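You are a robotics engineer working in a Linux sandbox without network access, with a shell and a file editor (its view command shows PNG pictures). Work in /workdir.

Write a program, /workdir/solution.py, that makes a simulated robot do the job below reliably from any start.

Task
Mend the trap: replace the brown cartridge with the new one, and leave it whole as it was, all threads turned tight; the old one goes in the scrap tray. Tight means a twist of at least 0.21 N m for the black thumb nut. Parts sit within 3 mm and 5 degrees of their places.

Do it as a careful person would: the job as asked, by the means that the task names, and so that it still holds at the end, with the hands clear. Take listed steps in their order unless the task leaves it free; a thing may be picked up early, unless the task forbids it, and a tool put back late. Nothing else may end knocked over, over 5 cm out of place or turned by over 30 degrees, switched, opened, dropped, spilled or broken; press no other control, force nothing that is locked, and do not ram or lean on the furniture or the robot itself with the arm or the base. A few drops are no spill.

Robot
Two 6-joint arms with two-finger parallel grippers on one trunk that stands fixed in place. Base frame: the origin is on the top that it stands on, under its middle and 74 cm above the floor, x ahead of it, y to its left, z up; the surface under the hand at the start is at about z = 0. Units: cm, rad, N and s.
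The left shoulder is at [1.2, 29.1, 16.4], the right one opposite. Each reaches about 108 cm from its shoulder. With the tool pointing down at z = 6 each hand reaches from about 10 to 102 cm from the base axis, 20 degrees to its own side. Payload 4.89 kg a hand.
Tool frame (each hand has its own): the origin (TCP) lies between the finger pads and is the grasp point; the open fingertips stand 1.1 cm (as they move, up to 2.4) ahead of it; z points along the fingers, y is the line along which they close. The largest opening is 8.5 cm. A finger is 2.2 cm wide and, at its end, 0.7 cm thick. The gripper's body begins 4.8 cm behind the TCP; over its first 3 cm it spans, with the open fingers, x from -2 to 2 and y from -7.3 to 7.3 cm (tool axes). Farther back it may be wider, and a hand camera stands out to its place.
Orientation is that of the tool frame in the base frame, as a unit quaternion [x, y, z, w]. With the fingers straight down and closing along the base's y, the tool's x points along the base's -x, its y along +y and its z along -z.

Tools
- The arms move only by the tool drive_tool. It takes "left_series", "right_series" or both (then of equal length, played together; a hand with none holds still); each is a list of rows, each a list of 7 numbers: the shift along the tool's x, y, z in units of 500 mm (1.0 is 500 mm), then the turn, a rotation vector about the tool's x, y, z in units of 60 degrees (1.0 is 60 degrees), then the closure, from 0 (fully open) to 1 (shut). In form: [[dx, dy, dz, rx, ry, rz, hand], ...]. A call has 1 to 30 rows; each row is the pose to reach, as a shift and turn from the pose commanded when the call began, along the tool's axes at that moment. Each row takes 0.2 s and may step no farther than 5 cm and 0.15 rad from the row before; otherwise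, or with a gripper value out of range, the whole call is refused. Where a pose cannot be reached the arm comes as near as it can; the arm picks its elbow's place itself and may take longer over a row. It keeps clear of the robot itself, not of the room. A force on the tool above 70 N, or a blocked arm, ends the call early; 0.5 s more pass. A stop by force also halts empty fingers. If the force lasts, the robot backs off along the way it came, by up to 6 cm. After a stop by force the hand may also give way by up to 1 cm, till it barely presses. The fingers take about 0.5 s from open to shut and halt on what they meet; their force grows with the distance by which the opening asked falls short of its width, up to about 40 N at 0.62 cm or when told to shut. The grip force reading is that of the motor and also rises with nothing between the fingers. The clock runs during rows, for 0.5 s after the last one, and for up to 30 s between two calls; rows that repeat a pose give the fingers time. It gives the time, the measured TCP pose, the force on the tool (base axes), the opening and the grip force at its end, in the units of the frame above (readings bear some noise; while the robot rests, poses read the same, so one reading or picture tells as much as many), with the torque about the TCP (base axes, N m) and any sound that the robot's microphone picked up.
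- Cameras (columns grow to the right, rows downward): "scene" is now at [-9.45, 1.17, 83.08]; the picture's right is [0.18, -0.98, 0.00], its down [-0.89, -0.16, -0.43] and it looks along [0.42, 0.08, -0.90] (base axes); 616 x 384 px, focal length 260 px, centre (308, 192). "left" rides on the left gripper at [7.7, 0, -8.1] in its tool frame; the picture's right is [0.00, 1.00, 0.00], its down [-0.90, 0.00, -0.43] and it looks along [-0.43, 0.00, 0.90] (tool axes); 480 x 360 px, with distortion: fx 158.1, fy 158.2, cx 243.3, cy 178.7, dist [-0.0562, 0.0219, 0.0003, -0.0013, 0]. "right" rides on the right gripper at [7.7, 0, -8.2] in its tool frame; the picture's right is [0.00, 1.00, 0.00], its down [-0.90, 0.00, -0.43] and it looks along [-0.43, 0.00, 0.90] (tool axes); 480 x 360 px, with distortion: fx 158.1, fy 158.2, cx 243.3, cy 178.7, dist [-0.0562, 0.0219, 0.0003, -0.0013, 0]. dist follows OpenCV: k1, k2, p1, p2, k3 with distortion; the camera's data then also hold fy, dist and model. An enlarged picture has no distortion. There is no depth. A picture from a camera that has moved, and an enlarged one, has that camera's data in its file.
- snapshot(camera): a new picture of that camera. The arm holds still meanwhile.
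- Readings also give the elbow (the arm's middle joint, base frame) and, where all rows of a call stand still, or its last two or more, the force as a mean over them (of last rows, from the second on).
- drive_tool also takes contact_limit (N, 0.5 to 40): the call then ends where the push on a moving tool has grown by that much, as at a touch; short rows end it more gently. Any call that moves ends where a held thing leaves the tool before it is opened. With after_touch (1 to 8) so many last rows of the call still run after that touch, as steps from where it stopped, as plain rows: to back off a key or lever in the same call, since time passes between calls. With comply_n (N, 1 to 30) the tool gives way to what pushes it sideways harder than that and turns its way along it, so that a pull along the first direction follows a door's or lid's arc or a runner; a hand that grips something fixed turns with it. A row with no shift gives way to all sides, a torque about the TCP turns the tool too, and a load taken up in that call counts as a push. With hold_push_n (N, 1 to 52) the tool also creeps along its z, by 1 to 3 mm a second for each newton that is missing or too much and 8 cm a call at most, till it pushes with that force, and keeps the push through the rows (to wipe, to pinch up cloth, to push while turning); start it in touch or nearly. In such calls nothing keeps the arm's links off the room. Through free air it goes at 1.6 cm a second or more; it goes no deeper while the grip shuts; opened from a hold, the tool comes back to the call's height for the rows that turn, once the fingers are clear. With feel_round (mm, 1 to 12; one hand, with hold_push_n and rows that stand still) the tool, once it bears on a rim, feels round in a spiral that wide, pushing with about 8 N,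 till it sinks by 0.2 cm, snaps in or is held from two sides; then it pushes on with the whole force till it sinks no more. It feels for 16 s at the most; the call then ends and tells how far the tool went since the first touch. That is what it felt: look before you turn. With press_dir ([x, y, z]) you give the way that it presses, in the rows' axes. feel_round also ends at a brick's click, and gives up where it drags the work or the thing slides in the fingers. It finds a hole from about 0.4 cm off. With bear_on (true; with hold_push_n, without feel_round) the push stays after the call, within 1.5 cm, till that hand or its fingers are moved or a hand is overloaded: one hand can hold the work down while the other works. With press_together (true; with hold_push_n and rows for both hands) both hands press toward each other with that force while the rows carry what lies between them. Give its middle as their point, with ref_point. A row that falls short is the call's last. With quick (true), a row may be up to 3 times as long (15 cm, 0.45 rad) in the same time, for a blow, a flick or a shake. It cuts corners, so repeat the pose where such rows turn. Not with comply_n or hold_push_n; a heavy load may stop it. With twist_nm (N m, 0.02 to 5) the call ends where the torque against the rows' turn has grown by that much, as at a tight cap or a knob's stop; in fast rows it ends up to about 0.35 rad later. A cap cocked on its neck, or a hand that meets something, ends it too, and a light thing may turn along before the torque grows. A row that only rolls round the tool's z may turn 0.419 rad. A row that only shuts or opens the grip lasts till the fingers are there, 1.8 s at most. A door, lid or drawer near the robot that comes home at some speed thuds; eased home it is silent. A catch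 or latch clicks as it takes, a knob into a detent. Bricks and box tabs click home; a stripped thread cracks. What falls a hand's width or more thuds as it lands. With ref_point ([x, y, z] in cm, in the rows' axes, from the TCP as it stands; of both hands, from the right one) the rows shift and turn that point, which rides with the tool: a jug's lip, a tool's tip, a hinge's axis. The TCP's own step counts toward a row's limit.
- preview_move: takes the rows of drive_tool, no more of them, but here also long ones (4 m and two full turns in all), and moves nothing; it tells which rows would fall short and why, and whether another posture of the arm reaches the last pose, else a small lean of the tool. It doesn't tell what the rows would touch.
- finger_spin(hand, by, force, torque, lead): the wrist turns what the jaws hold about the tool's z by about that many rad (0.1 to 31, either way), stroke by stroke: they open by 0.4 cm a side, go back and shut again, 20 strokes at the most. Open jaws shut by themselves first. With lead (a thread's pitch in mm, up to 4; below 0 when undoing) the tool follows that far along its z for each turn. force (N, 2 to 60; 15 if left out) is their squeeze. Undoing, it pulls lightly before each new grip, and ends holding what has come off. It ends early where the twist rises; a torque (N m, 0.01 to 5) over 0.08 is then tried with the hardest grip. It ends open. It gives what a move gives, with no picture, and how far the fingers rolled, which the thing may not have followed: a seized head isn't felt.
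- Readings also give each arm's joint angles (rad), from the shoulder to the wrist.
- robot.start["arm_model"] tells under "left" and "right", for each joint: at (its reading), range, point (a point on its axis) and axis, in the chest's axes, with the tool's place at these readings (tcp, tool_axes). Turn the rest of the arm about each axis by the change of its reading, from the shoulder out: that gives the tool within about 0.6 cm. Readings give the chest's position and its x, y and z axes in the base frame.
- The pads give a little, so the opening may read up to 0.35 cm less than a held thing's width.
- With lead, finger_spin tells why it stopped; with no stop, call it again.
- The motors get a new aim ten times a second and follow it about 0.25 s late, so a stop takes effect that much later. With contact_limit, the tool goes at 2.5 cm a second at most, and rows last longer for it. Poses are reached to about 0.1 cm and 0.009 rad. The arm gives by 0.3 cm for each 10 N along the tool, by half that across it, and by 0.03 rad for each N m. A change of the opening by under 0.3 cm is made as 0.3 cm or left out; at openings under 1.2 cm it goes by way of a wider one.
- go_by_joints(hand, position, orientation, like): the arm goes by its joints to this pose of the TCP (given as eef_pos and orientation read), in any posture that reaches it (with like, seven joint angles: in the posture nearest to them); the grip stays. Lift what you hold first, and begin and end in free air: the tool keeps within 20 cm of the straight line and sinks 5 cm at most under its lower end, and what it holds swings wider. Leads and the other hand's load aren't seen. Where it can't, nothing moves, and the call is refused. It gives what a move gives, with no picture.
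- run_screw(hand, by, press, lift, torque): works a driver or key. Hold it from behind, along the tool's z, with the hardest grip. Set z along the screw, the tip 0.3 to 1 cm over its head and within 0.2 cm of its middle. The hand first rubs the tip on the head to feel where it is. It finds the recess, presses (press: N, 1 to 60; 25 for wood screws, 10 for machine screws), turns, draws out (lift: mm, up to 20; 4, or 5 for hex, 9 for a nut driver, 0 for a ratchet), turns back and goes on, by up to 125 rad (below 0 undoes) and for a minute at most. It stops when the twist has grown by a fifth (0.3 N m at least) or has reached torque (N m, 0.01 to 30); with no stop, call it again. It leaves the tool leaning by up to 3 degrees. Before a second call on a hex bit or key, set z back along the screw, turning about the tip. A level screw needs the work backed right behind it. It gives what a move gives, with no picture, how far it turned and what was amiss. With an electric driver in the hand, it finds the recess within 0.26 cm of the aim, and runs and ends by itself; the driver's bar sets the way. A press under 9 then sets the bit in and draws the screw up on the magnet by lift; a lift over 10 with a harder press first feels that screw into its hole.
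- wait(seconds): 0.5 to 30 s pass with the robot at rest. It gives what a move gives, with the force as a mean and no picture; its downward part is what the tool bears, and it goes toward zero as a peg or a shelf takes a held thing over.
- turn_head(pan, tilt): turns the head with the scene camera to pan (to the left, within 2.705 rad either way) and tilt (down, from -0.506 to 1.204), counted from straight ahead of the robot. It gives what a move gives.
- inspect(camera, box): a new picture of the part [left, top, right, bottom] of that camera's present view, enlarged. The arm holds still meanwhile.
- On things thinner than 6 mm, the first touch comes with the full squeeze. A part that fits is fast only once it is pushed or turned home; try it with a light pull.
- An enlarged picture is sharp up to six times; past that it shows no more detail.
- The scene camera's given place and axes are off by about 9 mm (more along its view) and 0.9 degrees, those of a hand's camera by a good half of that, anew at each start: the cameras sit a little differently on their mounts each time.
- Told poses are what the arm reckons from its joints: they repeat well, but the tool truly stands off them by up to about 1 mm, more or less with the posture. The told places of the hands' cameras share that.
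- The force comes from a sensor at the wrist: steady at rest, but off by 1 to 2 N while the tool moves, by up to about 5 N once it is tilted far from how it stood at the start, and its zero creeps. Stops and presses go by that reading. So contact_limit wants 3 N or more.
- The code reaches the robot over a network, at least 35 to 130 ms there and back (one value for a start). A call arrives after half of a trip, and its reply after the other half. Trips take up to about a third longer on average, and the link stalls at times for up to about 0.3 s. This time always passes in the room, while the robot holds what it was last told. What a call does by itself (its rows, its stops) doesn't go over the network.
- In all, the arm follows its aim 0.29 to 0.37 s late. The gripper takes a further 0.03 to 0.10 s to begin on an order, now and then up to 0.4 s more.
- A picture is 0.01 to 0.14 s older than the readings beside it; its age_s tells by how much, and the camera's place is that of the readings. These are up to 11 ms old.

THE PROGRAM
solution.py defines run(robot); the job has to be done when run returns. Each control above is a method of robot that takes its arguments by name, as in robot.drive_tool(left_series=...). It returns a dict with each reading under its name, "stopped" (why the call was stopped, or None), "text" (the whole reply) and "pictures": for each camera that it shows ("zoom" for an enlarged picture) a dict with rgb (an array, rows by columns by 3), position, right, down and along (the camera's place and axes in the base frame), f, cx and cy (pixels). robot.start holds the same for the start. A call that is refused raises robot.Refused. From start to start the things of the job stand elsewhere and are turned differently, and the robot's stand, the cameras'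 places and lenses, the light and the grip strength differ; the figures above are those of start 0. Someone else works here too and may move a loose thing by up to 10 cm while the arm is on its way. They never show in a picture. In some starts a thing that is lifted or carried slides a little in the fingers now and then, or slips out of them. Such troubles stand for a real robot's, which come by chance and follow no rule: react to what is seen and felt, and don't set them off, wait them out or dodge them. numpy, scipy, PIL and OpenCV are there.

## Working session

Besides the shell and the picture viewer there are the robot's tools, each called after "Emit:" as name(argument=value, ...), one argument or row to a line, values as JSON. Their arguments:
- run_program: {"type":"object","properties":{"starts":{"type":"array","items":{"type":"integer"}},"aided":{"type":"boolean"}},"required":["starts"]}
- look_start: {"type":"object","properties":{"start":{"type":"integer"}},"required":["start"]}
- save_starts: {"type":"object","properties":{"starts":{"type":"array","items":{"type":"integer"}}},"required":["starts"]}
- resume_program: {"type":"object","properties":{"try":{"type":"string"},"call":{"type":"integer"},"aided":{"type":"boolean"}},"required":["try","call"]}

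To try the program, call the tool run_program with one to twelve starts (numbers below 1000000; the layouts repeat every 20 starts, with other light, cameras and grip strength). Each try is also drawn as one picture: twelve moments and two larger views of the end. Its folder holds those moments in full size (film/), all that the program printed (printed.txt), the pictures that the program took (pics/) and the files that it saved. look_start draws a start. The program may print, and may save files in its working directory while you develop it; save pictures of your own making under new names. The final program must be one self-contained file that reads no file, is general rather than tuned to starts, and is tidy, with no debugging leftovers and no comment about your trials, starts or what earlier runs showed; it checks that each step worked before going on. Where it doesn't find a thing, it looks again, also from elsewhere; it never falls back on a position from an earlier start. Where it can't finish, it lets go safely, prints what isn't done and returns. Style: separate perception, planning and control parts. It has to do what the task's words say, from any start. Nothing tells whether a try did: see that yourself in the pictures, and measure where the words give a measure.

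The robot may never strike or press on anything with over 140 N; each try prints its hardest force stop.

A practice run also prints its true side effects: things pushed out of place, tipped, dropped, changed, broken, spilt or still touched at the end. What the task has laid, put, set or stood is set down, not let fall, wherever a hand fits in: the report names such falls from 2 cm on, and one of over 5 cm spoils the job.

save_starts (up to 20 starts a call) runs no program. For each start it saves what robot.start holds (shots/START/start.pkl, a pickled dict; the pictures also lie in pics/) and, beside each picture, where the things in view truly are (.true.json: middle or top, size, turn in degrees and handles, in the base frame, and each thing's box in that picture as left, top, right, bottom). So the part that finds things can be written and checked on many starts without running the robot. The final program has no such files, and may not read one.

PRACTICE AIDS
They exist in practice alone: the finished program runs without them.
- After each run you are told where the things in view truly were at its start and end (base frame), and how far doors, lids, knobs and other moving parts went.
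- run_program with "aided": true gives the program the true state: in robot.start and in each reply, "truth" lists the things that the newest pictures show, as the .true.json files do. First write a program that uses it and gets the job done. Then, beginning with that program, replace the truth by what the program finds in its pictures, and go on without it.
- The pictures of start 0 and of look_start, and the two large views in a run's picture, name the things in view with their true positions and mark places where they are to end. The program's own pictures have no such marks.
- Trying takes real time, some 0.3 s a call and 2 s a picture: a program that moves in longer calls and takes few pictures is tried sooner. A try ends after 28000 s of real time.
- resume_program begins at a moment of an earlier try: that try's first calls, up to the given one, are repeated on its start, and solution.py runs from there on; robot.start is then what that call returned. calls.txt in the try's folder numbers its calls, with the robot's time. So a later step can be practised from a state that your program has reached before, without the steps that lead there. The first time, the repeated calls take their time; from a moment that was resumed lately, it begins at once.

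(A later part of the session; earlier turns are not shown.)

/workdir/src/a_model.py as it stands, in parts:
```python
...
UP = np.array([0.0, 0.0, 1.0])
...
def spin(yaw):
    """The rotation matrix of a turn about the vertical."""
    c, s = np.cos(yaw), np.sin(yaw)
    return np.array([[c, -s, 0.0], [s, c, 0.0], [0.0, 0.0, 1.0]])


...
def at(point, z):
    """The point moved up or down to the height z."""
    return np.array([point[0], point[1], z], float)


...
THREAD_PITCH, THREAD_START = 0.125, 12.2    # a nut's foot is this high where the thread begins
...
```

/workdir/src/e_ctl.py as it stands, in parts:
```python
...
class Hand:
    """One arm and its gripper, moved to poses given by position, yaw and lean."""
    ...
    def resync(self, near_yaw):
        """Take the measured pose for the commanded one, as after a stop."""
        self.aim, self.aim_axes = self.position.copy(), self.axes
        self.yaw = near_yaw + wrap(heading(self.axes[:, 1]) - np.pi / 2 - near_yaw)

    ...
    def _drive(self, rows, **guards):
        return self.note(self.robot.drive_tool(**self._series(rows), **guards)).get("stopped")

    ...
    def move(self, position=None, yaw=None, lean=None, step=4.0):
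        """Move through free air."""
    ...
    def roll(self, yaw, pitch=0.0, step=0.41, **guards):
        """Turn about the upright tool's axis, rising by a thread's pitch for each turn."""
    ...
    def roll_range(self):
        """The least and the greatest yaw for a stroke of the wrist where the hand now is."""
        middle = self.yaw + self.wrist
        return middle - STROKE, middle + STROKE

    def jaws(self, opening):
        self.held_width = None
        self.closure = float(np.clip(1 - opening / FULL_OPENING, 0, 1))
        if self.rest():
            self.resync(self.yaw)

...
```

```bash
cd /workdir; sed -n '/^  369 /,/^  377 /p' runs/023_start60/log.txt | cut -c1-150; grep -n "^373\|^372" runs/023_start60/calls.txt; cat > dev/e13.py <<'EOF'

def run(robot):
    log = open('log.txt', 'w')
    h = Hand(robot, 'right'); h.closure = 1.0
    h.yaw = -2.0; h.resync(h.yaw)
    S = {'A': np.array([28.48, -9.4]), 'B': np.array([28.47, -0.6])}
    Z = {'A': 14.3, 'B': 14.33}
    mid = h.yaw + h.wrist
    def say(*a): print(*a, file=log, flush=True)
    def truth():
        r = robot.inspect(camera='right', box=[0, 0, 480, 360])
        n = {('A' if x['centre'][1] < -5 else 'B'): x['yaw'] for x in r['truth'] if x['name'] == 'black thumb nut'}
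        b = [(x['centre'], x['yaw'], x['tilt']) for x in r['truth'] if x['name'] == 'red clamp bar']
        return f"A {n.get('A')} B {n.get('B')} bar {b[0][1:] if b else ''}"
    state = {'at': 'B'}
    def goto(k, start):
        h.jaws(4.5)
        if state['at'] != k:
            h.move(at(h.aim, 17.7)); h.move(None, np.mean(h.roll_range())); h.move(at(S[k], 17.7))
        h.move(None, np.mean(h.roll_range()) + start); h.move(at(S[k], Z[k]), step=1); h.jaws(0); state['at'] = k
    def fast(k, by):
        while abs(by) > 1e-6:
            d = float(np.clip(by, -5.4, 5.4)); goto(k, -2.7 * np.sign(d)); h.roll(h.yaw + d, THREAD_PITCH); Z[k] += d * THREAD_PITCH / 6.283; by -= d
        say('fast', k, truth())
    def sweep(k, step, n, start=None, stop=None):
        if start is not None: goto(k, start); say('grip', k, h.width, h.twist)
        went = 0
        for i in range(n):
            h._drive([(np.zeros(3), -UP * step / 2), (np.zeros(3), -UP * step)])
            h.aim_axes, h.yaw = h.aim_axes @ spin(-step), h.yaw + step
            t, w, f = h.twist, h.width, h.force[2]; went += step
            say(f'{k} {np.degrees(went):+.0f} T {t:.2f} w {w} Fz {f:.1f}', truth())
            if stop and abs(t) > stop: break
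        return went
    say(truth())
    fast('B', -10.2)
    sweep('B', -0.06, 36, 2.0)
    sweep('B', 0.06, 16)
    fast('B', 1.8)
    fast('A', -10.6)
    sweep('A', -0.06, 36, 2.0)
    sweep('A', 0.06, 16)
    h.jaws(4.5); h.move(at(h.aim, 21))
EOF
cat src/a_model.py src/b_see.py src/c_parts.py src/d_plan.py src/e_ctl.py dev/e13.py > solution.py; python3 -m py_compile solution.py
```

```text
  369 t=722.2 drive 15 {'twist_nm': 0.16} p=[28.44, -0.59, 14.47] j7=2.81 w=2.93 F=[0.5, 0.5, -0.4] Tz=0.03 
> turn_nut thumb nut -5.6
  370 t=723.8 drive 3  p=[28.44, -0.59, 14.47] j7=2.81 w=4.6 F=[0.44, 0.24, -0.29] Tz=0.02 
  371 t=727.5 drive 15  p=[28.44, -0.62, 14.44] j7=-2.80 w=4.6 F=[0.1, 0.4, -0.1] Tz=0.01 
  372 t=729.3 drive 3  p=[28.44, -0.6, 14.46] j7=-2.80 w=2.96 F=[0.01, 0.09, -0.1] Tz=0.01 
  373 t=733.5 drive 15 {'twist_nm': 0.16} p=[28.47, -0.6, 14.36] j7=2.80 w=2.96 F=[-0.4, -0.1, -0.2] Tz=0.04 
> snug thumb nut
> turn_nut thumb nut -2.4
  374 t=735.1 drive 3  p=[28.47, -0.6, 14.36] j7=2.80 w=4.64 F=[-0.12, -0.28, -0.19] Tz=0.01 
  375 t=737.7 drive 9  p=[28.46, -0.6, 14.34] j7=-0.34 w=4.64 F=[0.0, -0.1, -0.1] Tz=0.01 
  376 t=739.3 drive 3  p=[28.47, -0.6, 14.37] j7=-0.34 w=2.96 F=[-0.07, -0.07, -0.01] Tz=0.03 
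  377 t=746.0 drive 30 {'twist_nm': 0.12} p=[28.47, -0.62, 14.32] j7=2.06 w=2.96 F=[0.5, -0.1, -0.5] Tz=0.03 
372:372 729.3 s drive_tool
373:373 733.5 s drive_tool
```

Emit:
resume_program(
  try="023_start60",
  call=373,
  aided=true,
)

```text
start 60: the program ran to its end; ended at 949 s after 250 calls; force stops 0; side effects: none; picture: runs/024_start60/film.png
truly, at the start (base frame, cm): new cartridge middle [28.1, -20.1, 2.8], turned 31.0 degrees; clear trap hood middle [28.5, -5.0, 6.8], turned -90.0 degrees; red clamp bar middle [28.5, -5.0, 10.9], turned -90.0 degrees; black thumb nut middle [28.5, -0.6, 12.4], turned -90.0 degrees; black thumb nut middle [28.5, -9.4, 12.4], turned -90.0 degrees; brown cartridge middle [28.5, -5.0, 6.1], turned -90.0 degrees; scrap tray top [30.5, 19.0, 0.4], turned -90.0 degrees; leaflet middle [56.9, 0.9, 13.3], turned -80.0 degrees; cream stem knob middle [43.5, -36.0, 2.8], turned 90.0 degrees; cream stem knob middle [43.5, -30.0, 2.8], turned 90.0 degrees; leaflet middle [61.9, -62.0, 13.3], turned -90.0 degrees; cream stem knob middle [36.9, -36.0, 2.8], turned -90.0 degrees; cream stem knob middle [36.9, -30.0, 2.8], turned -90.0 degrees; fittings board middle [33.5, -33.0, 1.5], turned -90.0 degrees; scrap tray middle [30.5, 19.0, 2.0], turned -90.0 degrees; centring ring middle [32.9, -36.0, 1.8], turned -90.0 degrees
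truly, at the end (base frame, cm): new cartridge middle [28.5, -5.0, 6.1], turned 169.0 degrees; clear trap hood middle [28.5, -4.9, 6.8], turned -90.0 degrees; red clamp bar middle [28.5, -5.0, 10.9], turned -90.0 degrees; black thumb nut middle [28.5, -0.6, 12.4], turned 30.0 degrees; black thumb nut middle [28.5, -9.4, 12.4], turned -58.0 degrees; brown cartridge middle [30.3, 19.1, 3.2], turned -97.0 degrees; scrap tray top [30.5, 19.0, 0.4], turned -90.0 degrees; hose nipple middle [28.3, -30.0, 2.6], turned -90.0 degrees; knurled union nut middle [23.5, -29.7, 1.9], turned -90.0 degrees; cream stem knob middle [36.9, -30.0, 2.8], turned -90.0 degrees; centring ring middle [32.9, -30.0, 1.8], turned -90.0 degrees; cream stem knob middle [43.5, -30.0, 2.8], turned 90.0 degrees; leaflet middle [56.9, 0.9, 13.3], turned -80.0 degrees; fittings board middle [33.5, -33.0, 1.5], turned -90.0 degrees; blanking plug middle [28.3, -36.0, 2.6], turned -90.0 degrees; cream stem knob middle [36.9, -36.0, 2.8], turned -90.0 degrees
```

```bash
cd /workdir; sed -e 's/ bar (-90.0, 0)//' -e 's/\.0 / /g' runs/024_start60/log.txt
```

```text
A -171 B -155.0
fast B A -171 B -19.0
grip B 3 0.02
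B -3 T 0.07 w 3 Fz 2.9 A -171 B -23.0
B -7 T 0.05 w 3 Fz 3 A -171 B -26.0
B -10 T 0.06 w 3 Fz 3.1 A -171 B -29.0
B -14 T 0.06 w 3 Fz 2.5 A -171 B -33.0
B -17 T 0.04 w 3 Fz 0 A -171 B -36.0
B -21 T 0.05 w 3 Fz 0.5 A -171 B -40.0
B -24 T 0.05 w 3 Fz -0.1 A -171 B -43.0
B -28 T 0.03 w 3 Fz 0 A -171 B -47.0
B -31 T 0.05 w 3 Fz -0.2 A -171 B -50 bar (-89.0, 0)
B -34 T 0.06 w 3 Fz -0.3 A -171 B -54 bar (-89.0, 1)
B -38 T 0.05 w 3 Fz -0.1 A -171 B -57 bar (-89.0, 1)
B -41 T 0.05 w 3 Fz 0.1 A -171 B -60 bar (-89.0, 1)
B -45 T 0.04 w 3 Fz -0.4 A -171 B -64 bar (-89.0, 1)
B -48 T 0.05 w 3 Fz -0.6 A -171 B -68 bar (-89.0, 1)
B -52 T 0.06 w 3 Fz -0.6 A -171 B -71 bar (-89.0, 1)
B -55 T 0.06 w 3 Fz -0.6 A -171 B -74 bar (-89.0, 1)
B -58 T 0.04 w 3 Fz 0.3 A -171 B -78 bar (-89.0, 1)
B -62 T 0.04 w 3 Fz -0.2 A -171 B -81 bar (-89.0, 1)
B -65 T 0.07 w 3 Fz -0.3 A -171 B -85 bar (-89.0, 1)
B -69 T 0.08 w 3 Fz 0 A -171 B -88 bar (-89.0, 1)
B -72 T 0.10 w 3 Fz -0.1 A -171 B -91 bar (-89.0, 1)
B -76 T 0.11 w 3 Fz 0.4 A -171 B -95 bar (-89.0, 1)
B -79 T 0.13 w 3 Fz 0.4 A -171 B -98 bar (-89.0, 1)
B -83 T 0.14 w 3 Fz 0.9 A -170 B -102 bar (-89.0, 1)
B -86 T 0.18 w 3 Fz 0.4 A -170 B -105 bar (-89.0, 1)
B -89 T 0.19 w 3 Fz 1.3 A -170 B -108 bar (-89.0, 1)
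B -93 T 0.24 w 3 Fz 0.9 A -170 B -111 bar (-89.0, 1)
B -96 T 0.29 w 3 Fz -0.5 A -170 B -115 bar (-89.0, 2)
B -100 T 0.32 w 3 Fz 0.4 A -170 B -118 bar (-89.0, 2)
B -103 T 0.33 w 3 Fz -0.4 A -170 B -119 bar (-89.0, 2)
B -107 T 0.28 w 2.96 Fz -0.3 A -170 B -120 bar (-89.0, 2)
B -110 T 0.12 w 2.96 Fz 0.4 A -170 B -120 bar (-89.0, 2)
B -113 T 0.31 w 2.93 Fz -0.4 A -170 B -120 bar (-89.0, 2)
B -117 T 0.41 w 2.89 Fz -0.1 A -170 B -122 bar (-89.0, 2)
B -120 T 0.48 w 2.89 Fz 0.6 A -170 B -124 bar (-89.0, 2)
B -124 T 0.48 w 2.93 Fz -0.2 A -170 B -127 bar (-89.0, 2)
B +3 T -0.12 w 2.93 Fz 0.2 A -170 B -125 bar (-89.0, 2)
B +7 T -0.25 w 2.93 Fz -0.1 A -170 B -122 bar (-89.0, 2)
B +10 T -0.29 w 2.89 Fz 0.7 A -170 B -118 bar (-89.0, 2)
B +14 T -0.26 w 2.89 Fz 0.4 A -170 B -115 bar (-89.0, 2)
B +17 T -0.20 w 2.89 Fz 0.1 A -170 B -112 bar (-89.0, 1)
B +21 T -0.20 w 2.89 Fz 0.3 A -170 B -108 bar (-89.0, 1)
B +24 T -0.16 w 2.89 Fz 0 A -170 B -105 bar (-90.0, 1)
B +28 T -0.20 w 2.89 Fz -0.1 A -170 B -101 bar (-90.0, 2)
B +31 T -0.18 w 2.89 Fz 0.4 A -170 B -98 bar (-90.0, 2)
B +34 T -0.13 w 2.89 Fz -0.5 A -170 B -94 bar (-90.0, 2)
B +38 T -0.13 w 2.89 Fz -0.7 A -170 B -91 bar (-90.0, 1)
B +41 T -0.10 w 2.89 Fz -0.5 A -170 B -88 bar (-90.0, 1)
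B +45 T -0.05 w 2.89 Fz 0.1 A -170 B -84 bar (-90.0, 1)
B +48 T -0.03 w 2.89 Fz 0 A -170 B -81 bar (-90.0, 1)
B +52 T -0.03 w 2.89 Fz -0.3 A -170 B -77 bar (-90.0, 1)
B +55 T -0.01 w 2.89 Fz 0.3 A -170 B -74 bar (-90.0, 1)
fast B A -170 B 30.0
fast A A -58 B 30.0
grip A 3 0.02
A -3 T 0.04 w 3 Fz 0.3 A -62 B 30.0
A -7 T 0.03 w 3 Fz -0.4 A -65 B 30.0
A -10 T 0.07 w 3 Fz -0.2 A -69 B 30.0
A -14 T 0.04 w 3 Fz -0.2 A -72 B 30.0
A -17 T 0.06 w 3 Fz 0.2 A -75 B 30.0
A -21 T 0.06 w 3 Fz -0.2 A -79 B 30.0
A -24 T 0.06 w 3 Fz -0.4 A -83 B 30.0
A -28 T 0.07 w 3 Fz -0.3 A -86 B 30.0
A -31 T 0.06 w 3 Fz 0.1 A -89 B 30.0
A -34 T 0.08 w 3 Fz -0.3 A -93 B 30.0
A -38 T 0.06 w 3 Fz -0.1 A -96 B 30.0
A -41 T 0.08 w 3 Fz -0.2 A -100 B 30.0
A -45 T 0.06 w 3 Fz -0.2 A -103 B 30.0
A -48 T 0.33 w 3 Fz 0 A -103 B 30.0
A -52 T 0.23 w 2.96 Fz 0.1 A -103 B 30.0
A -55 T 0.26 w 2.93 Fz -0.4 A -103 B 30.0
A -58 T 0.43 w 2.89 Fz -0.1 A -103 B 30.0
A -62 T 0.62 w 2.93 Fz 0.3 A -104 B 30.0
A -65 T 0.60 w 2.96 Fz 0.2 A -104 B 30.0
A -69 T 0.54 w 2.96 Fz -0.3 A -104 B 30.0
A -72 T 0.39 w 3 Fz -0.3 A -105 B 30.0
A -76 T 0.37 w 3 Fz 0.3 A -105 B 30.0
A -79 T 0.34 w 3 Fz -0.1 A -105 B 30.0
A -83 T 0.26 w 2.96 Fz -0.2 A -105 B 30.0
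A -86 T 0.10 w 2.93 Fz -0.1 A -105 B 30.0
A -89 T 0.42 w 2.93 Fz -0.4 A -105 B 30.0
A -93 T 0.56 w 2.89 Fz 0.1 A -105 B 30.0
A -96 T 0.53 w 2.93 Fz -3.8 A -106 B 30.0
A -100 T 0.53 w 2.96 Fz -2.7 A -107 B 30.0
A -103 T 0.42 w 2.96 Fz -6.5 A -107 B 30.0
A -107 T 0.38 w 3 Fz -6.7 A -107 B 30.0
A -110 T 0.29 w 3 Fz -6.6 A -107 B 30.0
A -113 T 0.33 w 2.96 Fz -6.8 A -107 B 30.0
A -117 T 0.22 w 2.96 Fz -6.8 A -107 B 30.0
A -120 T 0.30 w 2.93 Fz -6.4 A -107 B 30.0
A -124 T 0.43 w 2.89 Fz -3.6 A -108 B 30.0
A +3 T -0.58 w 2.89 Fz -3.8 A -107 B 30.0
A +7 T -0.66 w 2.93 Fz -3.6 A -105 B 30.0
A +10 T -0.39 w 2.93 Fz -3.9 A -102 B 30.0
A +14 T -0.37 w 2.93 Fz -3.3 A -99 B 30.0
A +17 T -0.42 w 2.93 Fz -1.8 A -96 B 30.0
A +21 T -0.46 w 2.93 Fz -3.2 A -93 B 30.0
A +24 T -0.40 w 2.93 Fz -4.6 A -89 B 30.0
A +28 T -0.37 w 2.93 Fz -2.8 A -86 B 30.0
A +31 T -0.22 w 2.93 Fz -2.2 A -82 B 30.0
A +34 T -0.25 w 2.93 Fz -4.9 A -79 B 30.0
A +38 T -0.14 w 2.93 Fz -1.8 A -75 B 30.0
A +41 T -0.18 w 2.93 Fz -4.8 A -72 B 30.0
A +45 T -0.15 w 2.93 Fz -5.4 A -68 B 30.0
A +48 T -0.10 w 2.93 Fz -4.3 A -65 B 30.0
A +52 T -0.06 w 2.93 Fz -5.6 A -61 B 30.0
A +55 T -0.07 w 2.93 Fz -2.9 A -58 B 30.0
```

```bash
cd /workdir; for s in 56 58 59 60 63; do echo -n "$s: "; grep -A1 "^> check" runs/023_start$s/log.txt | tail -1 | cut -c1-120; done; python3 - <<'EOF'
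s=open('/workdir/dev/e13.py').read()
head=s[:s.index("    say(truth())\n")]
head=head.replace("h = Hand(robot, 'right'); h.closure = 1.0","h = Hand(robot, 'right')").replace("Z = {'A': 14.3, 'B': 14.33}","Z = {'A': 14.05, 'B': 14.05}").replace("state = {'at': 'B'}","state = {'at': None}")
head=head.replace("    S = {'A': np.array([28.48, -9.4]), 'B': np.array([28.47, -0.6])}\n","""    T = [x['centre'] for x in robot.inspect(camera='right', box=[0, 0, 480, 360])['truth'] if x['name'] == 'red clamp bar'][0]
    S = {'A': np.array([T[0] - 0.02, T[1] - 4.4]), 'B': np.array([T[0] - 0.02, T[1] + 4.4])}
""").replace("x['centre'][1] < -5","x['centre'][1] < T[1]")
open('/workdir/dev/e_head.py','w').write(head)
open('/workdir/dev/e14.py','w').write(head+"""    say(truth())
    h.move(at(h.aim, 21)); robot.wait(seconds=20); say(truth()); robot.wait(seconds=20); say(truth())
    sweep('B', 0.06, 16, -1.0)
    sweep('A', 0.06, 16, -1.0)
    h.jaws(4.5); h.move(at(h.aim, 21))
""")
EOF
cat src/a_model.py src/b_see.py src/c_parts.py src/d_plan.py src/e_ctl.py dev/e14.py > solution.py; python3 -m py_compile solution.py
```

```text
56:   594 t=1133.6 drive 3  p=[28.49, -9.41, 14.15] j7=0.06 w=4.49 F=[0.15, -1.17, 0.3] Tz=0.03 
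58:   555 t=1098.2 drive 3  p=[28.53, -9.43, 14.06] j7=1.26 w=4.4 F=[-2.08, -0.21, 0.25] Tz=0.01 
59:   519 t=1052.6 drive 3  p=[28.46, -9.38, 14.07] j7=1.65 w=4.54 F=[-1.19, 0.91, 0.03] Tz=-0.04 
60:   559 t=1126.9 drive 3  p=[28.42, -9.4, 14.11] j7=0.04 w=4.48 F=[-0.35, -0.4, -0.51] Tz=0.02 
63:   557 t=1053.0 drive 3  p=[28.53, -9.41, 14.08] j7=1.24 w=4.42 F=[-0.7, -0.33, 0.2] Tz=0.0 
```

Emit:
resume_program(
  try="023_start60",
  call=559,
  aided=true,
)

```text
start 60: the program ran to its end; ended at 1236 s after 87 calls; force stops 0; side effects: none; picture: runs/025_start60/film.png
truly, at the start (base frame, cm): new cartridge middle [28.1, -20.1, 2.8], turned 31.0 degrees; clear trap hood middle [28.5, -5.0, 6.8], turned -90.0 degrees; red clamp bar middle [28.5, -5.0, 10.9], turned -90.0 degrees; black thumb nut middle [28.5, -0.6, 12.4], turned -90.0 degrees; black thumb nut middle [28.5, -9.4, 12.4], turned -90.0 degrees; brown cartridge middle [28.5, -5.0, 6.1], turned -90.0 degrees; scrap tray top [30.5, 19.0, 0.4], turned -90.0 degrees; leaflet middle [56.9, 0.9, 13.3], turned -80.0 degrees; cream stem knob middle [43.5, -36.0, 2.8], turned 90.0 degrees; cream stem knob middle [43.5, -30.0, 2.8], turned 90.0 degrees; leaflet middle [61.9, -62.0, 13.3], turned -90.0 degrees; cream stem knob middle [36.9, -36.0, 2.8], turned -90.0 degrees; cream stem knob middle [36.9, -30.0, 2.8], turned -90.0 degrees; fittings board middle [33.5, -33.0, 1.5], turned -90.0 degrees; scrap tray middle [30.5, 19.0, 2.0], turned -90.0 degrees; centring ring middle [32.9, -36.0, 1.8], turned -90.0 degrees
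truly, at the end (base frame, cm): new cartridge middle [28.5, -5.0, 6.1], turned 169.0 degrees; clear trap hood middle [28.5, -4.9, 6.8], turned -90.0 degrees; red clamp bar middle [28.5, -5.1, 10.9], turned -89.0 degrees; black thumb nut middle [28.5, -0.6, 12.4], turned -5.0 degrees; black thumb nut middle [28.5, -9.4, 12.4], turned -110.0 degrees; brown cartridge middle [30.3, 19.1, 3.2], turned -97.0 degrees; scrap tray top [30.5, 19.0, 0.4], turned -90.0 degrees; hose nipple middle [28.3, -30.0, 2.6], turned -90.0 degrees; knurled union nut middle [23.5, -29.7, 1.9], turned -90.0 degrees; cream stem knob middle [36.9, -30.0, 2.8], turned -90.0 degrees; centring ring middle [32.9, -30.0, 1.8], turned -90.0 degrees; cream stem knob middle [43.5, -30.0, 2.8], turned 90.0 degrees; fittings board middle [33.5, -33.0, 1.5], turned -90.0 degrees; leaflet middle [56.9, 0.9, 13.3], turned -80.0 degrees; blanking plug middle [28.3, -36.0, 2.6], turned -90.0 degrees; cream stem knob middle [36.9, -36.0, 2.8], turned -90.0 degrees
```

```bash
cd /workdir; sed -e 's/ bar (-90.0, 0)//' -e 's/\.0 / /g' runs/025_start60/log.txt
```

```text
A -114 B -66 bar (-89.0, 0)
A -114 B -63 bar (-89.0, 0)
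A -114 B -61 bar (-89.0, 0)
grip B 2.93 0.05
B +3 T -0.10 w 2.93 Fz 8.2 A -114 B -57 bar (-89.0, 0)
B +7 T -0.13 w 2.93 Fz -0.2 A -114 B -54 bar (-89.0, 0)
B +10 T -0.09 w 2.93 Fz 2.7 A -114 B -50 bar (-89.0, 0)
B +14 T -0.11 w 2.93 Fz 0 A -114 B -47 bar (-89.0, 0)
B +17 T -0.07 w 2.93 Fz 2.1 A -114 B -44 bar (-89.0, 0)
B +21 T -0.14 w 2.93 Fz 3.3 A -114 B -40 bar (-89.0, 0)
B +24 T -0.09 w 2.93 Fz 0 A -114 B -36 bar (-89.0, 0)
B +28 T 0.05 w 2.93 Fz 1.8 A -114 B -33 bar (-89.0, 0)
B +31 T -0.08 w 2.93 Fz -0.2 A -114 B -29 bar (-89.0, 0)
B +34 T -0.16 w 2.93 Fz 2.2 A -114 B -26 bar (-89.0, 0)
B +38 T -0.18 w 2.93 Fz -0.3 A -114 B -22 bar (-89.0, 0)
B +41 T -0.18 w 2.93 Fz -0.1 A -114 B -19 bar (-89.0, 0)
B +45 T -0.19 w 2.93 Fz -0.2 A -114 B -15 bar (-89.0, 0)
B +48 T -0.09 w 2.93 Fz -0.3 A -114 B -12 bar (-89.0, 0)
B +52 T -0.16 w 2.93 Fz 0 A -114 B -9 bar (-89.0, 0)
B +55 T -0.09 w 2.93 Fz -0.3 A -114 B -5 bar (-89.0, 0)
grip A 3 0.04
A +3 T -0.26 w 3 Fz 2.7 A -114 B -5 bar (-89.0, 0)
A +7 T -0.21 w 2.96 Fz 0.1 A -114 B -5 bar (-89.0, 0)
A +10 T -0.21 w 2.93 Fz 0.2 A -114 B -5 bar (-89.0, 0)
A +14 T -0.35 w 2.89 Fz 0.2 A -113 B -5 bar (-89.0, 0)
A +17 T -0.48 w 2.93 Fz -0.1 A -113 B -5 bar (-89.0, 0)
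A +21 T -0.52 w 2.96 Fz -0.1 A -113 B -5 bar (-89.0, 0)
A +24 T -0.45 w 2.96 Fz -0.3 A -112 B -5 bar (-89.0, 0)
A +28 T -0.42 w 3 Fz -0.3 A -112 B -5 bar (-89.0, 0)
A +31 T -0.41 w 3 Fz -0.4 A -112 B -5 bar (-89.0, 0)
A +34 T -0.24 w 2.96 Fz 0.1 A -112 B -5 bar (-89.0, 0)
A +38 T -0.18 w 2.96 Fz -0.5 A -112 B -5 bar (-89.0, 0)
A +41 T -0.08 w 2.93 Fz -0.1 A -112 B -5 bar (-89.0, 0)
A +45 T -0.22 w 2.93 Fz 1.1 A -111 B -5 bar (-89.0, 0)
A +48 T -0.50 w 2.93 Fz -0.4 A -111 B -5 bar (-89.0, 0)
A +52 T -0.52 w 2.93 Fz 0.2 A -111 B -5 bar (-89.0, 0)
A +55 T -0.47 w 2.96 Fz -0.2 A -110 B -5 bar (-89.0, 0)
```

```bash
cd /workdir; python3 - <<'EOF'
head=open('/workdir/dev/e_head.py').read()
head=head.replace("h = Hand(robot, 'right')","h = Hand(robot, 'right'); h.closure = 1.0").replace("Z = {'A': 14.05, 'B': 14.05}","Z = {'A': 14.3, 'B': 14.33}").replace("state = {'at': None}","state = {'at': 'B'}")
# compact sweeps
a=head.index("    def sweep(")
head=head[:a]+'''    def yaws():
        r = robot.inspect(camera='right', box=[0, 0, 480, 360])
        return {('A' if x['centre'][1] < T[1] else 'B'): x['yaw'] for x in r['truth'] if x['name'] == 'black thumb nut'}
    def sweep(k, step, n, start=None, stop=None, stall=4):
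        if start is not None: goto(k, start)
        out = []; seen = []
        for i in range(n):
            h._drive([(np.zeros(3), -UP * step / 2), (np.zeros(3), -UP * step)])
            h.aim_axes, h.yaw = h.aim_axes @ spin(-step), h.yaw + step
            t = h.twist; y = yaws()[k]; seen.append(y); out.append(f'{y:.0f}:{t * 100:.0f}')
            if stop and abs(t) > stop: break
            if len(seen) > stall and abs(seen[-1] - seen[-1 - stall]) <= 2: break
        say(k, 'down' if step < 0 else 'up', ' '.join(out), '|', truth())
    def to(k, deg, turns=0):
        fast(k, np.radians(deg - yaws()[k]) + 2 * np.pi * turns)
'''
open('/workdir/dev/e_head2.py','w').write(head)
open('/workdir/dev/e15.py','w').write(head+"""    say(truth())
    to('A', -20, -2)
    sweep('A', -0.08, 30, 2.0, 0.45); sweep('A', 0.08, 20); to('A', 30)
    to('B', -20, -2)
    sweep('B', -0.08, 30, 2.0, 0.45); sweep('B', 0.08, 20); to('B', -20); to('A', -20)
    for r in range(9):
        sweep('A', -0.08, 2, 1.0); sweep('B', -0.08, 2, 1.0)
    sweep('A', 0.08, 20, -1.0, stall=12); sweep('B', 0.08, 20, -1.0, stall=12)
    h.jaws(4.5); h.move(at(h.aim, 21))
""")
EOF
cat src/a_model.py src/b_see.py src/c_parts.py src/d_plan.py src/e_ctl.py dev/e15.py > solution.py; python3 -m py_compile solution.py
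```

```text
(no output)
```

Emit:
resume_program(
  try="023_start60",
  call=373,
  aided=true,
)

```text
start 60: the program ran to its end; ended at 1274 s after 555 calls; force stops 0; side effects: none; picture: runs/026_start60/film.png
truly, at the start (base frame, cm): new cartridge middle [28.1, -20.1, 2.8], turned 31.0 degrees; clear trap hood middle [28.5, -5.0, 6.8], turned -90.0 degrees; red clamp bar middle [28.5, -5.0, 10.9], turned -90.0 degrees; black thumb nut middle [28.5, -0.6, 12.4], turned -90.0 degrees; black thumb nut middle [28.5, -9.4, 12.4], turned -90.0 degrees; brown cartridge middle [28.5, -5.0, 6.1], turned -90.0 degrees; scrap tray top [30.5, 19.0, 0.4], turned -90.0 degrees; leaflet middle [56.9, 0.9, 13.3], turned -80.0 degrees; cream stem knob middle [43.5, -36.0, 2.8], turned 90.0 degrees; cream stem knob middle [43.5, -30.0, 2.8], turned 90.0 degrees; leaflet middle [61.9, -62.0, 13.3], turned -90.0 degrees; cream stem knob middle [36.9, -36.0, 2.8], turned -90.0 degrees; cream stem knob middle [36.9, -30.0, 2.8], turned -90.0 degrees; fittings board middle [33.5, -33.0, 1.5], turned -90.0 degrees; scrap tray middle [30.5, 19.0, 2.0], turned -90.0 degrees; centring ring middle [32.9, -36.0, 1.8], turned -90.0 degrees
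truly, at the end (base frame, cm): new cartridge middle [28.5, -5.0, 6.1], turned 169.0 degrees; clear trap hood middle [28.5, -4.9, 6.8], turned -90.0 degrees; red clamp bar middle [28.5, -5.0, 10.9], turned -90.0 degrees; black thumb nut middle [28.5, -0.6, 12.4], turned 20.0 degrees; black thumb nut middle [28.5, -9.4, 12.4], turned -7.0 degrees; brown cartridge middle [30.3, 19.1, 3.2], turned -97.0 degrees; scrap tray top [30.5, 19.0, 0.4], turned -90.0 degrees; scrap tray middle [30.5, 19.0, 2.0], turned -90.0 degrees; leaflet middle [56.9, 0.9, 13.3], turned -80.0 degrees; hose nipple middle [28.3, -30.0, 2.6], turned -90.0 degrees; knurled union nut middle [23.5, -29.7, 1.9], turned -90.0 degrees; cream stem knob middle [36.9, -30.0, 2.8], turned -90.0 degrees; centring ring middle [32.9, -30.0, 1.8], turned -90.0 degrees; cream stem knob middle [43.5, -30.0, 2.8], turned 90.0 degrees; fittings board middle [33.5, -33.0, 1.5], turned -90.0 degrees; blanking plug middle [28.3, -36.0, 2.6], turned -90.0 degrees
```

```bash
cd /workdir; sed -e 's/\.0 / /g' runs/026_start60/log.txt
```

```text
A -171 B -155 bar (-90.0, 0)
fast A A -21 B -155 bar (-90.0, 0)
A down -25:6 -29:4 -33:3 -37:4 -42:2 -46:5 -51:5 -55:5 -60:5 -64:2 -69:6 -73:5 -78:5 -82:4 -87:5 -91:6 -96:5 -100:8 -105:8 -109:7 -114:1 -118:12 -122:17 -126:24 -130:29 -135:33 -138:37 -142:41 -146:41 -150:55 | A -150 B -155 bar (-90.0, 2)
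A up -149:-33 -145:-38 -140:-36 -136:-32 -132:-27 -127:-25 -122:-16 -117:-8 -113:-8 -108:-5 -104:-5 -99:-2 -94:-5 -90:-5 -85:-2 -81:-2 -76:-2 -72:-5 -67:0 -62:-4 | A -62 B -155 bar (-91.0, 1)
fast A A 29 B -155 bar (-91.0, 0)
fast B A 29 B -20 bar (-91.0, 0)
B down -24:2 -29:6 -34:6 -38:4 -43:5 -47:6 -52:7 -56:9 -61:13 -65:19 -70:24 -74:30 -78:35 -78:28 -78:12 -79:38 -82:43 -86:47 | A 29 B -86 bar (-90.0, 0)
B up -84:-35 -79:-27 -75:-27 -70:-20 -65:-15 -61:-11 -56:-7 -52:-5 -47:-3 -43:-4 -38:-4 -33:-3 -29:-3 -24:-4 -19:-1 -15:-2 -10:-2 -6:-4 -1:-1 3:0 | A 29 B 3 bar (-90.0, 0)
fast B A 29 B -18 bar (-90.0, 0)
fast A A -21 B -19 bar (-90.0, 0)
A down -25:6 -30:3 | A -30 B -19 bar (-90.0, 0)
B down -23:4 -28:6 | A -30 B -28 bar (-90.0, 0)
A down -34:4 -39:8 | A -39 B -28 bar (-90.0, 0)
B down -33:9 -37:13 | A -39 B -37 bar (-90.0, 0)
A down -44:10 -48:11 | A -48 B -37 bar (-90.0, 0)
B down -41:12 -45:9 | A -49 B -45 bar (-90.0, 0)
A down -52:13 -57:16 | A -57 B -45 bar (-90.0, 0)
B down -50:17 -54:20 | A -57 B -54 bar (-90.0, 0)
A down -61:18 -65:30 | A -65 B -54 bar (-90.0, 0)
B down -58:29 -62:39 | A -65 B -62 bar (-90.0, 0)
A down -69:42 -73:41 | A -73 B -62 bar (-90.0, 0)
B down -66:47 -70:51 | A -73 B -70 bar (-90.0, 0)
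A down -76:51 -79:56 | A -79 B -70 bar (-90.0, 0)
B down -70:26 -71:45 | A -80 B -71 bar (-90.0, 0)
A down -80:29 -80:57 | A -80 B -71 bar (-90.0, 0)
B down -71:14 -71:48 | A -80 B -71 bar (-90.0, 0)
A down -80:13 -80:47 | A -80 B -71 bar (-90.0, 0)
B down -71:17 -71:46 | A -80 B -71 bar (-90.0, 0)
A up -80:-34 -80:-24 -80:-17 -79:-40 -76:-33 -71:-29 -67:-26 -62:-22 -57:-24 -53:-15 -48:-14 -44:-4 -39:-9 -35:-9 -30:-8 -25:-6 -21:-3 -16:-6 -11:-5 -7:-6 | A -7 B -71 bar (-90.0, 0)
B up -67:-12 -63:-10 -58:-8 -53:-8 -49:-6 -44:-2 -40:0 -35:-2 -31:-3 -26:-2 -21:-2 -17:-3 -12:0 -8:-1 -3:-2 2:0 6:-3 11:0 15:2 20:-2 | A -7 B 20 bar (-90.0, 0)
```

```bash
cd /workdir; cat tmp/tq.py; for r in 017 018 019 020 021 022; do python3 tmp/tq.py $r 2>/dev/null | cut -c1-130; done; cat dev/e_head2.py - > dev/e16.py <<'EOF'
    say(truth())
    to('B', -60, -1 if yaws()['B'] < -100 else -2)
    sweep('B', -0.08, 30, 2.0, 0.2); fast('B', 5.6)
    to('A', -20, -2)
    sweep('A', -0.08, 30, 2.0, 0.25); fast('A', 5.6)
    fast('B', -4.0)
    sweep('B', -0.08, 30, 2.0, 0.25); fast('B', 2.4)
    fast('A', -4.6)
    sweep('A', -0.08, 30, 2.0, 0.25); fast('A', 2.4)
    fast('B', -1.4)
    sweep('B', -0.08, 30, 2.0, 0.25); fast('B', 2.4)
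    h.jaws(4.5); h.move(at(h.aim, 21))
EOF
sed -i "s/    to('B', -60, -1 if yaws()\['B'\] < -100 else -2)/    to('B', -60, -2)/" dev/e16.py
cat src/a_model.py src/b_see.py src/c_parts.py src/d_plan.py src/e_ctl.py dev/e16.py > solution.py; python3 -m py_compile solution.py
```

```text
import sys,re,glob
for f in sorted(g for p in sys.argv[1:] for g in glob.glob(f'runs/{p}*/log.txt')):
    L=open(f).read().split('\n')
    if '> level' not in L: continue
    L=L[L.index('> level'):]; out=[]; cur=None; rounds=''
    for l in L:
        if l.startswith('> turn_nut'): cur=float(l.split()[-1]); continue
        if l.startswith('! '): rounds+='!'
        m=re.match(r"  \d+ t=\S+ drive (\d+) (\{.*\})? ?p=.*Tz=(\S+)",l)
        if not m or cur is None: continue
        tz=float(m[3]); st='stopped' in l
        if cur>0 and int(m[1]) in (11,25) and not m[2]: out.append(f'b{tz:.2f}')
        elif m[2] and '0.12' in m[2] and st: out.append('s%s:%.2f'%(re.search(r'row (\d+)',l)[1],tz))
        elif m[2] and '0.16' in m[2] and st: out.append('R')
        elif m[2] and '0.378' in m[2]: rounds+='S' if st else 'T' if tz>0.336 else '.'
    print(f.split('/')[1],*out[:8],rounds)
017_start1 R R R 
017_start13 R R R R R 
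017_start16 R R R 
017_start4 R R R R R R !
017_start7 R R R 
018_start20 s23:-0.13 s12:-0.11 s23:-0.06 .........S.SSS
018_start21 s22:-0.07 s12:-0.13 s3:-0.07 .S.S.S.S...SSS
018_start23 s22:-0.08 s16:-0.28 s7:-0.09 s14:-0.09 .S.S.S.SSS
018_start24 s16:-0.05 s14:-0.12 s3:-0.10 .S.S.S.S.SSS
018_start25 s22:-0.08 s22:-0.47 s2:-0.15 s2:-0.47 s2:-0.17 s2:-0.49 s6:-0.11 S...S.S.S.S.S.S.S.S.S.S...!......S.TSSS
020_start27 s3:-0.14 b-0.08 s30:-0.04 b-0.04 s17:-0.10 b-0.03 ..........SS
020_start33 s28:-0.08 b-0.02 s28:-0.07 b-0.02 s20:-0.08 b-0.02 ..............S...S.S.SS
021_start32 s3:-0.06 b0.00 s17:-0.05 s15:-0.07 ................T.T.S.SS
021_start37 s28:-0.09 b0.00 s14:-0.09 s18:-0.08 b0.04 s12:-0.13 ..S.S.S.SS
021_start38 s25:-0.09 b-0.04 s27:-0.11 b-0.05 s21:-0.05 b0.00 ................S.S.S.STSS
021_start41 s27:-0.10 b-0.01 s14:-0.07 b0.02 s22:-0.05 b0.00 .............SSS
021_start42 s26:-0.14 b-0.05 s15:-0.12 s4:-0.10 b-0.04 s2:-0.52 b-0.04 s3:-0.16 ...................S.T.T..!SS
022_start44 s27:-0.07 b-0.01 s2:-0.13 b-0.02 s20:-0.09 b0.02 s12:-0.02 ..S.......S.SS
022_start45 s26:-0.11 b-0.07 s26:-0.37 b-0.44 s2:-0.17 b-0.07 s2:-0.65 s2:-0.32 S.S.S.S.S.S.S.S.......S.....S.S.S.S.S.S.S.!....S.S
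022_start46 s27:-0.14 b-0.03 s15:-0.12 s6:-0.10 b-0.05 ...............T.S.S.S.S.SSS
022_start48 s29:-0.13 b-0.03 s15:-0.13 s22:-0.04 b-0.03 .........S.SSS
022_start50 s26:-0.15 b-0.03 s16:-0.15 b-0.05 s3:-0.09 b-0.02 .................S.S.TSS
022_start51 s26:-0.09 b-0.02 s15:-0.12 b0.03 s7:-0.11 b-0.16 s2:-0.11 .S.S.S.S.S.S.S.S.S.S.S.SST
022_start52 s24:-0.02 b0.02 s16:-0.11 s23:-0.07 b0.02 ..........SS
022_start53 s26:-0.05 b-0.02 s28:-0.06 b-0.01 s20:-0.08 b0.03 s14:-0.10 ..S.S.S.S.S.SS
022_start54 s28:-0.07 b0.03 s14:-0.08 b0.03 s6:-0.06 b0.04 .S.S.S.S.SSS
```

Emit:
resume_program(
  try="023_start60",
  call=373,
  aided=true,
)

```text
start 60: the program ran to its end; ended at 1044 s after 268 calls; force stops 0; side effects: none; picture: runs/027_start60/film.png
truly, at the start (base frame, cm): new cartridge middle [28.1, -20.1, 2.8], turned 31.0 degrees; clear trap hood middle [28.5, -5.0, 6.8], turned -90.0 degrees; red clamp bar middle [28.5, -5.0, 10.9], turned -90.0 degrees; black thumb nut middle [28.5, -0.6, 12.4], turned -90.0 degrees; black thumb nut middle [28.5, -9.4, 12.4], turned -90.0 degrees; brown cartridge middle [28.5, -5.0, 6.1], turned -90.0 degrees; scrap tray top [30.5, 19.0, 0.4], turned -90.0 degrees; leaflet middle [56.9, 0.9, 13.3], turned -80.0 degrees; cream stem knob middle [43.5, -36.0, 2.8], turned 90.0 degrees; cream stem knob middle [43.5, -30.0, 2.8], turned 90.0 degrees; leaflet middle [61.9, -62.0, 13.3], turned -90.0 degrees; cream stem knob middle [36.9, -36.0, 2.8], turned -90.0 degrees; cream stem knob middle [36.9, -30.0, 2.8], turned -90.0 degrees; fittings board middle [33.5, -33.0, 1.5], turned -90.0 degrees; scrap tray middle [30.5, 19.0, 2.0], turned -90.0 degrees; centring ring middle [32.9, -36.0, 1.8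], turned -90.0 degrees
truly, at the end (base frame, cm): new cartridge middle [28.5, -5.0, 6.1], turned 169.0 degrees; clear trap hood middle [28.5, -4.9, 6.8], turned -90.0 degrees; red clamp bar middle [28.5, -5.1, 10.9], turned -89.0 degrees; black thumb nut middle [28.5, -0.6, 12.4], turned 72.0 degrees; black thumb nut middle [28.5, -9.4, 12.4], turned -118.0 degrees; brown cartridge middle [30.3, 19.1, 3.2], turned -97.0 degrees; scrap tray top [30.5, 19.0, 0.4], turned -90.0 degrees; scrap tray middle [30.5, 19.0, 2.0], turned -90.0 degrees; leaflet middle [56.9, 0.9, 13.3], turned -80.0 degrees; hose nipple middle [28.3, -30.0, 2.6], turned -90.0 degrees; knurled union nut middle [23.5, -29.7, 1.9], turned -90.0 degrees; cream stem knob middle [36.9, -30.0, 2.8], turned -90.0 degrees; centring ring middle [32.9, -30.0, 1.8], turned -90.0 degrees; cream stem knob middle [43.5, -30.0, 2.8], turned 90.0 degrees; fittings board middle [33.5, -33.0, 1.5], turned -90.0 degrees; blanking plug middle [28.3, -36.0, 2.6], turned -90.0 degrees
```

```bash
cd /workdir; sed -e 's/\.0 / /g' runs/027_start60/log.txt
```

```text
A -171 B -155 bar (-90.0, 0)
fast B A -171 B -60 bar (-90.0, 1)
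B down -65:3 -69:4 -74:7 -78:5 -83:4 -87:10 -92:14 -96:15 -101:20 -106:22 | A -170 B -106 bar (-89.0, 1)
fast B A -170 B -144 bar (-89.0, 0)
fast A A -20 B -144 bar (-89.0, 0)
A down -24:4 -28:0 -33:4 -38:5 -42:3 -47:3 -51:6 -56:6 -60:5 -65:4 -69:6 -74:4 -78:6 -83:7 -87:7 -92:7 -96:2 -101:7 -106:5 -110:9 -114:10 -119:9 -123:10 -127:13 -132:12 -137:15 -141:14 -146:15 -150:15 -155:17 | A -155 B -144 bar (-90.0, 1)
fast A A 165 B -144 bar (-90.0, 0)
fast B A 165 B -14 bar (-90.0, 0)
B down -18:3 -23:4 -27:5 -32:2 -36:4 -41:4 -45:4 -50:5 -54:5 -59:7 -63:6 -68:5 -72:6 -77:7 -81:4 -86:8 -90:4 -95:4 -99:5 -104:8 -108:10 -113:10 -113:28 | A 165 B -113 bar (-89.0, 1)
fast B A 166 B 12 bar (-89.0, 0)
fast A A -97 B 12 bar (-89.0, 0)
A down -102:4 -106:6 -111:7 -116:8 -120:17 -120:47 | A -120 B 12 bar (-89.0, 0)
fast A A -119 B 12 bar (-89.0, 0)
fast B A -118 B -58 bar (-89.0, 0)
B down -58:27 | A -118 B -58 bar (-89.0, 0)
fast B A -118 B 72 bar (-89.0, 0)
```

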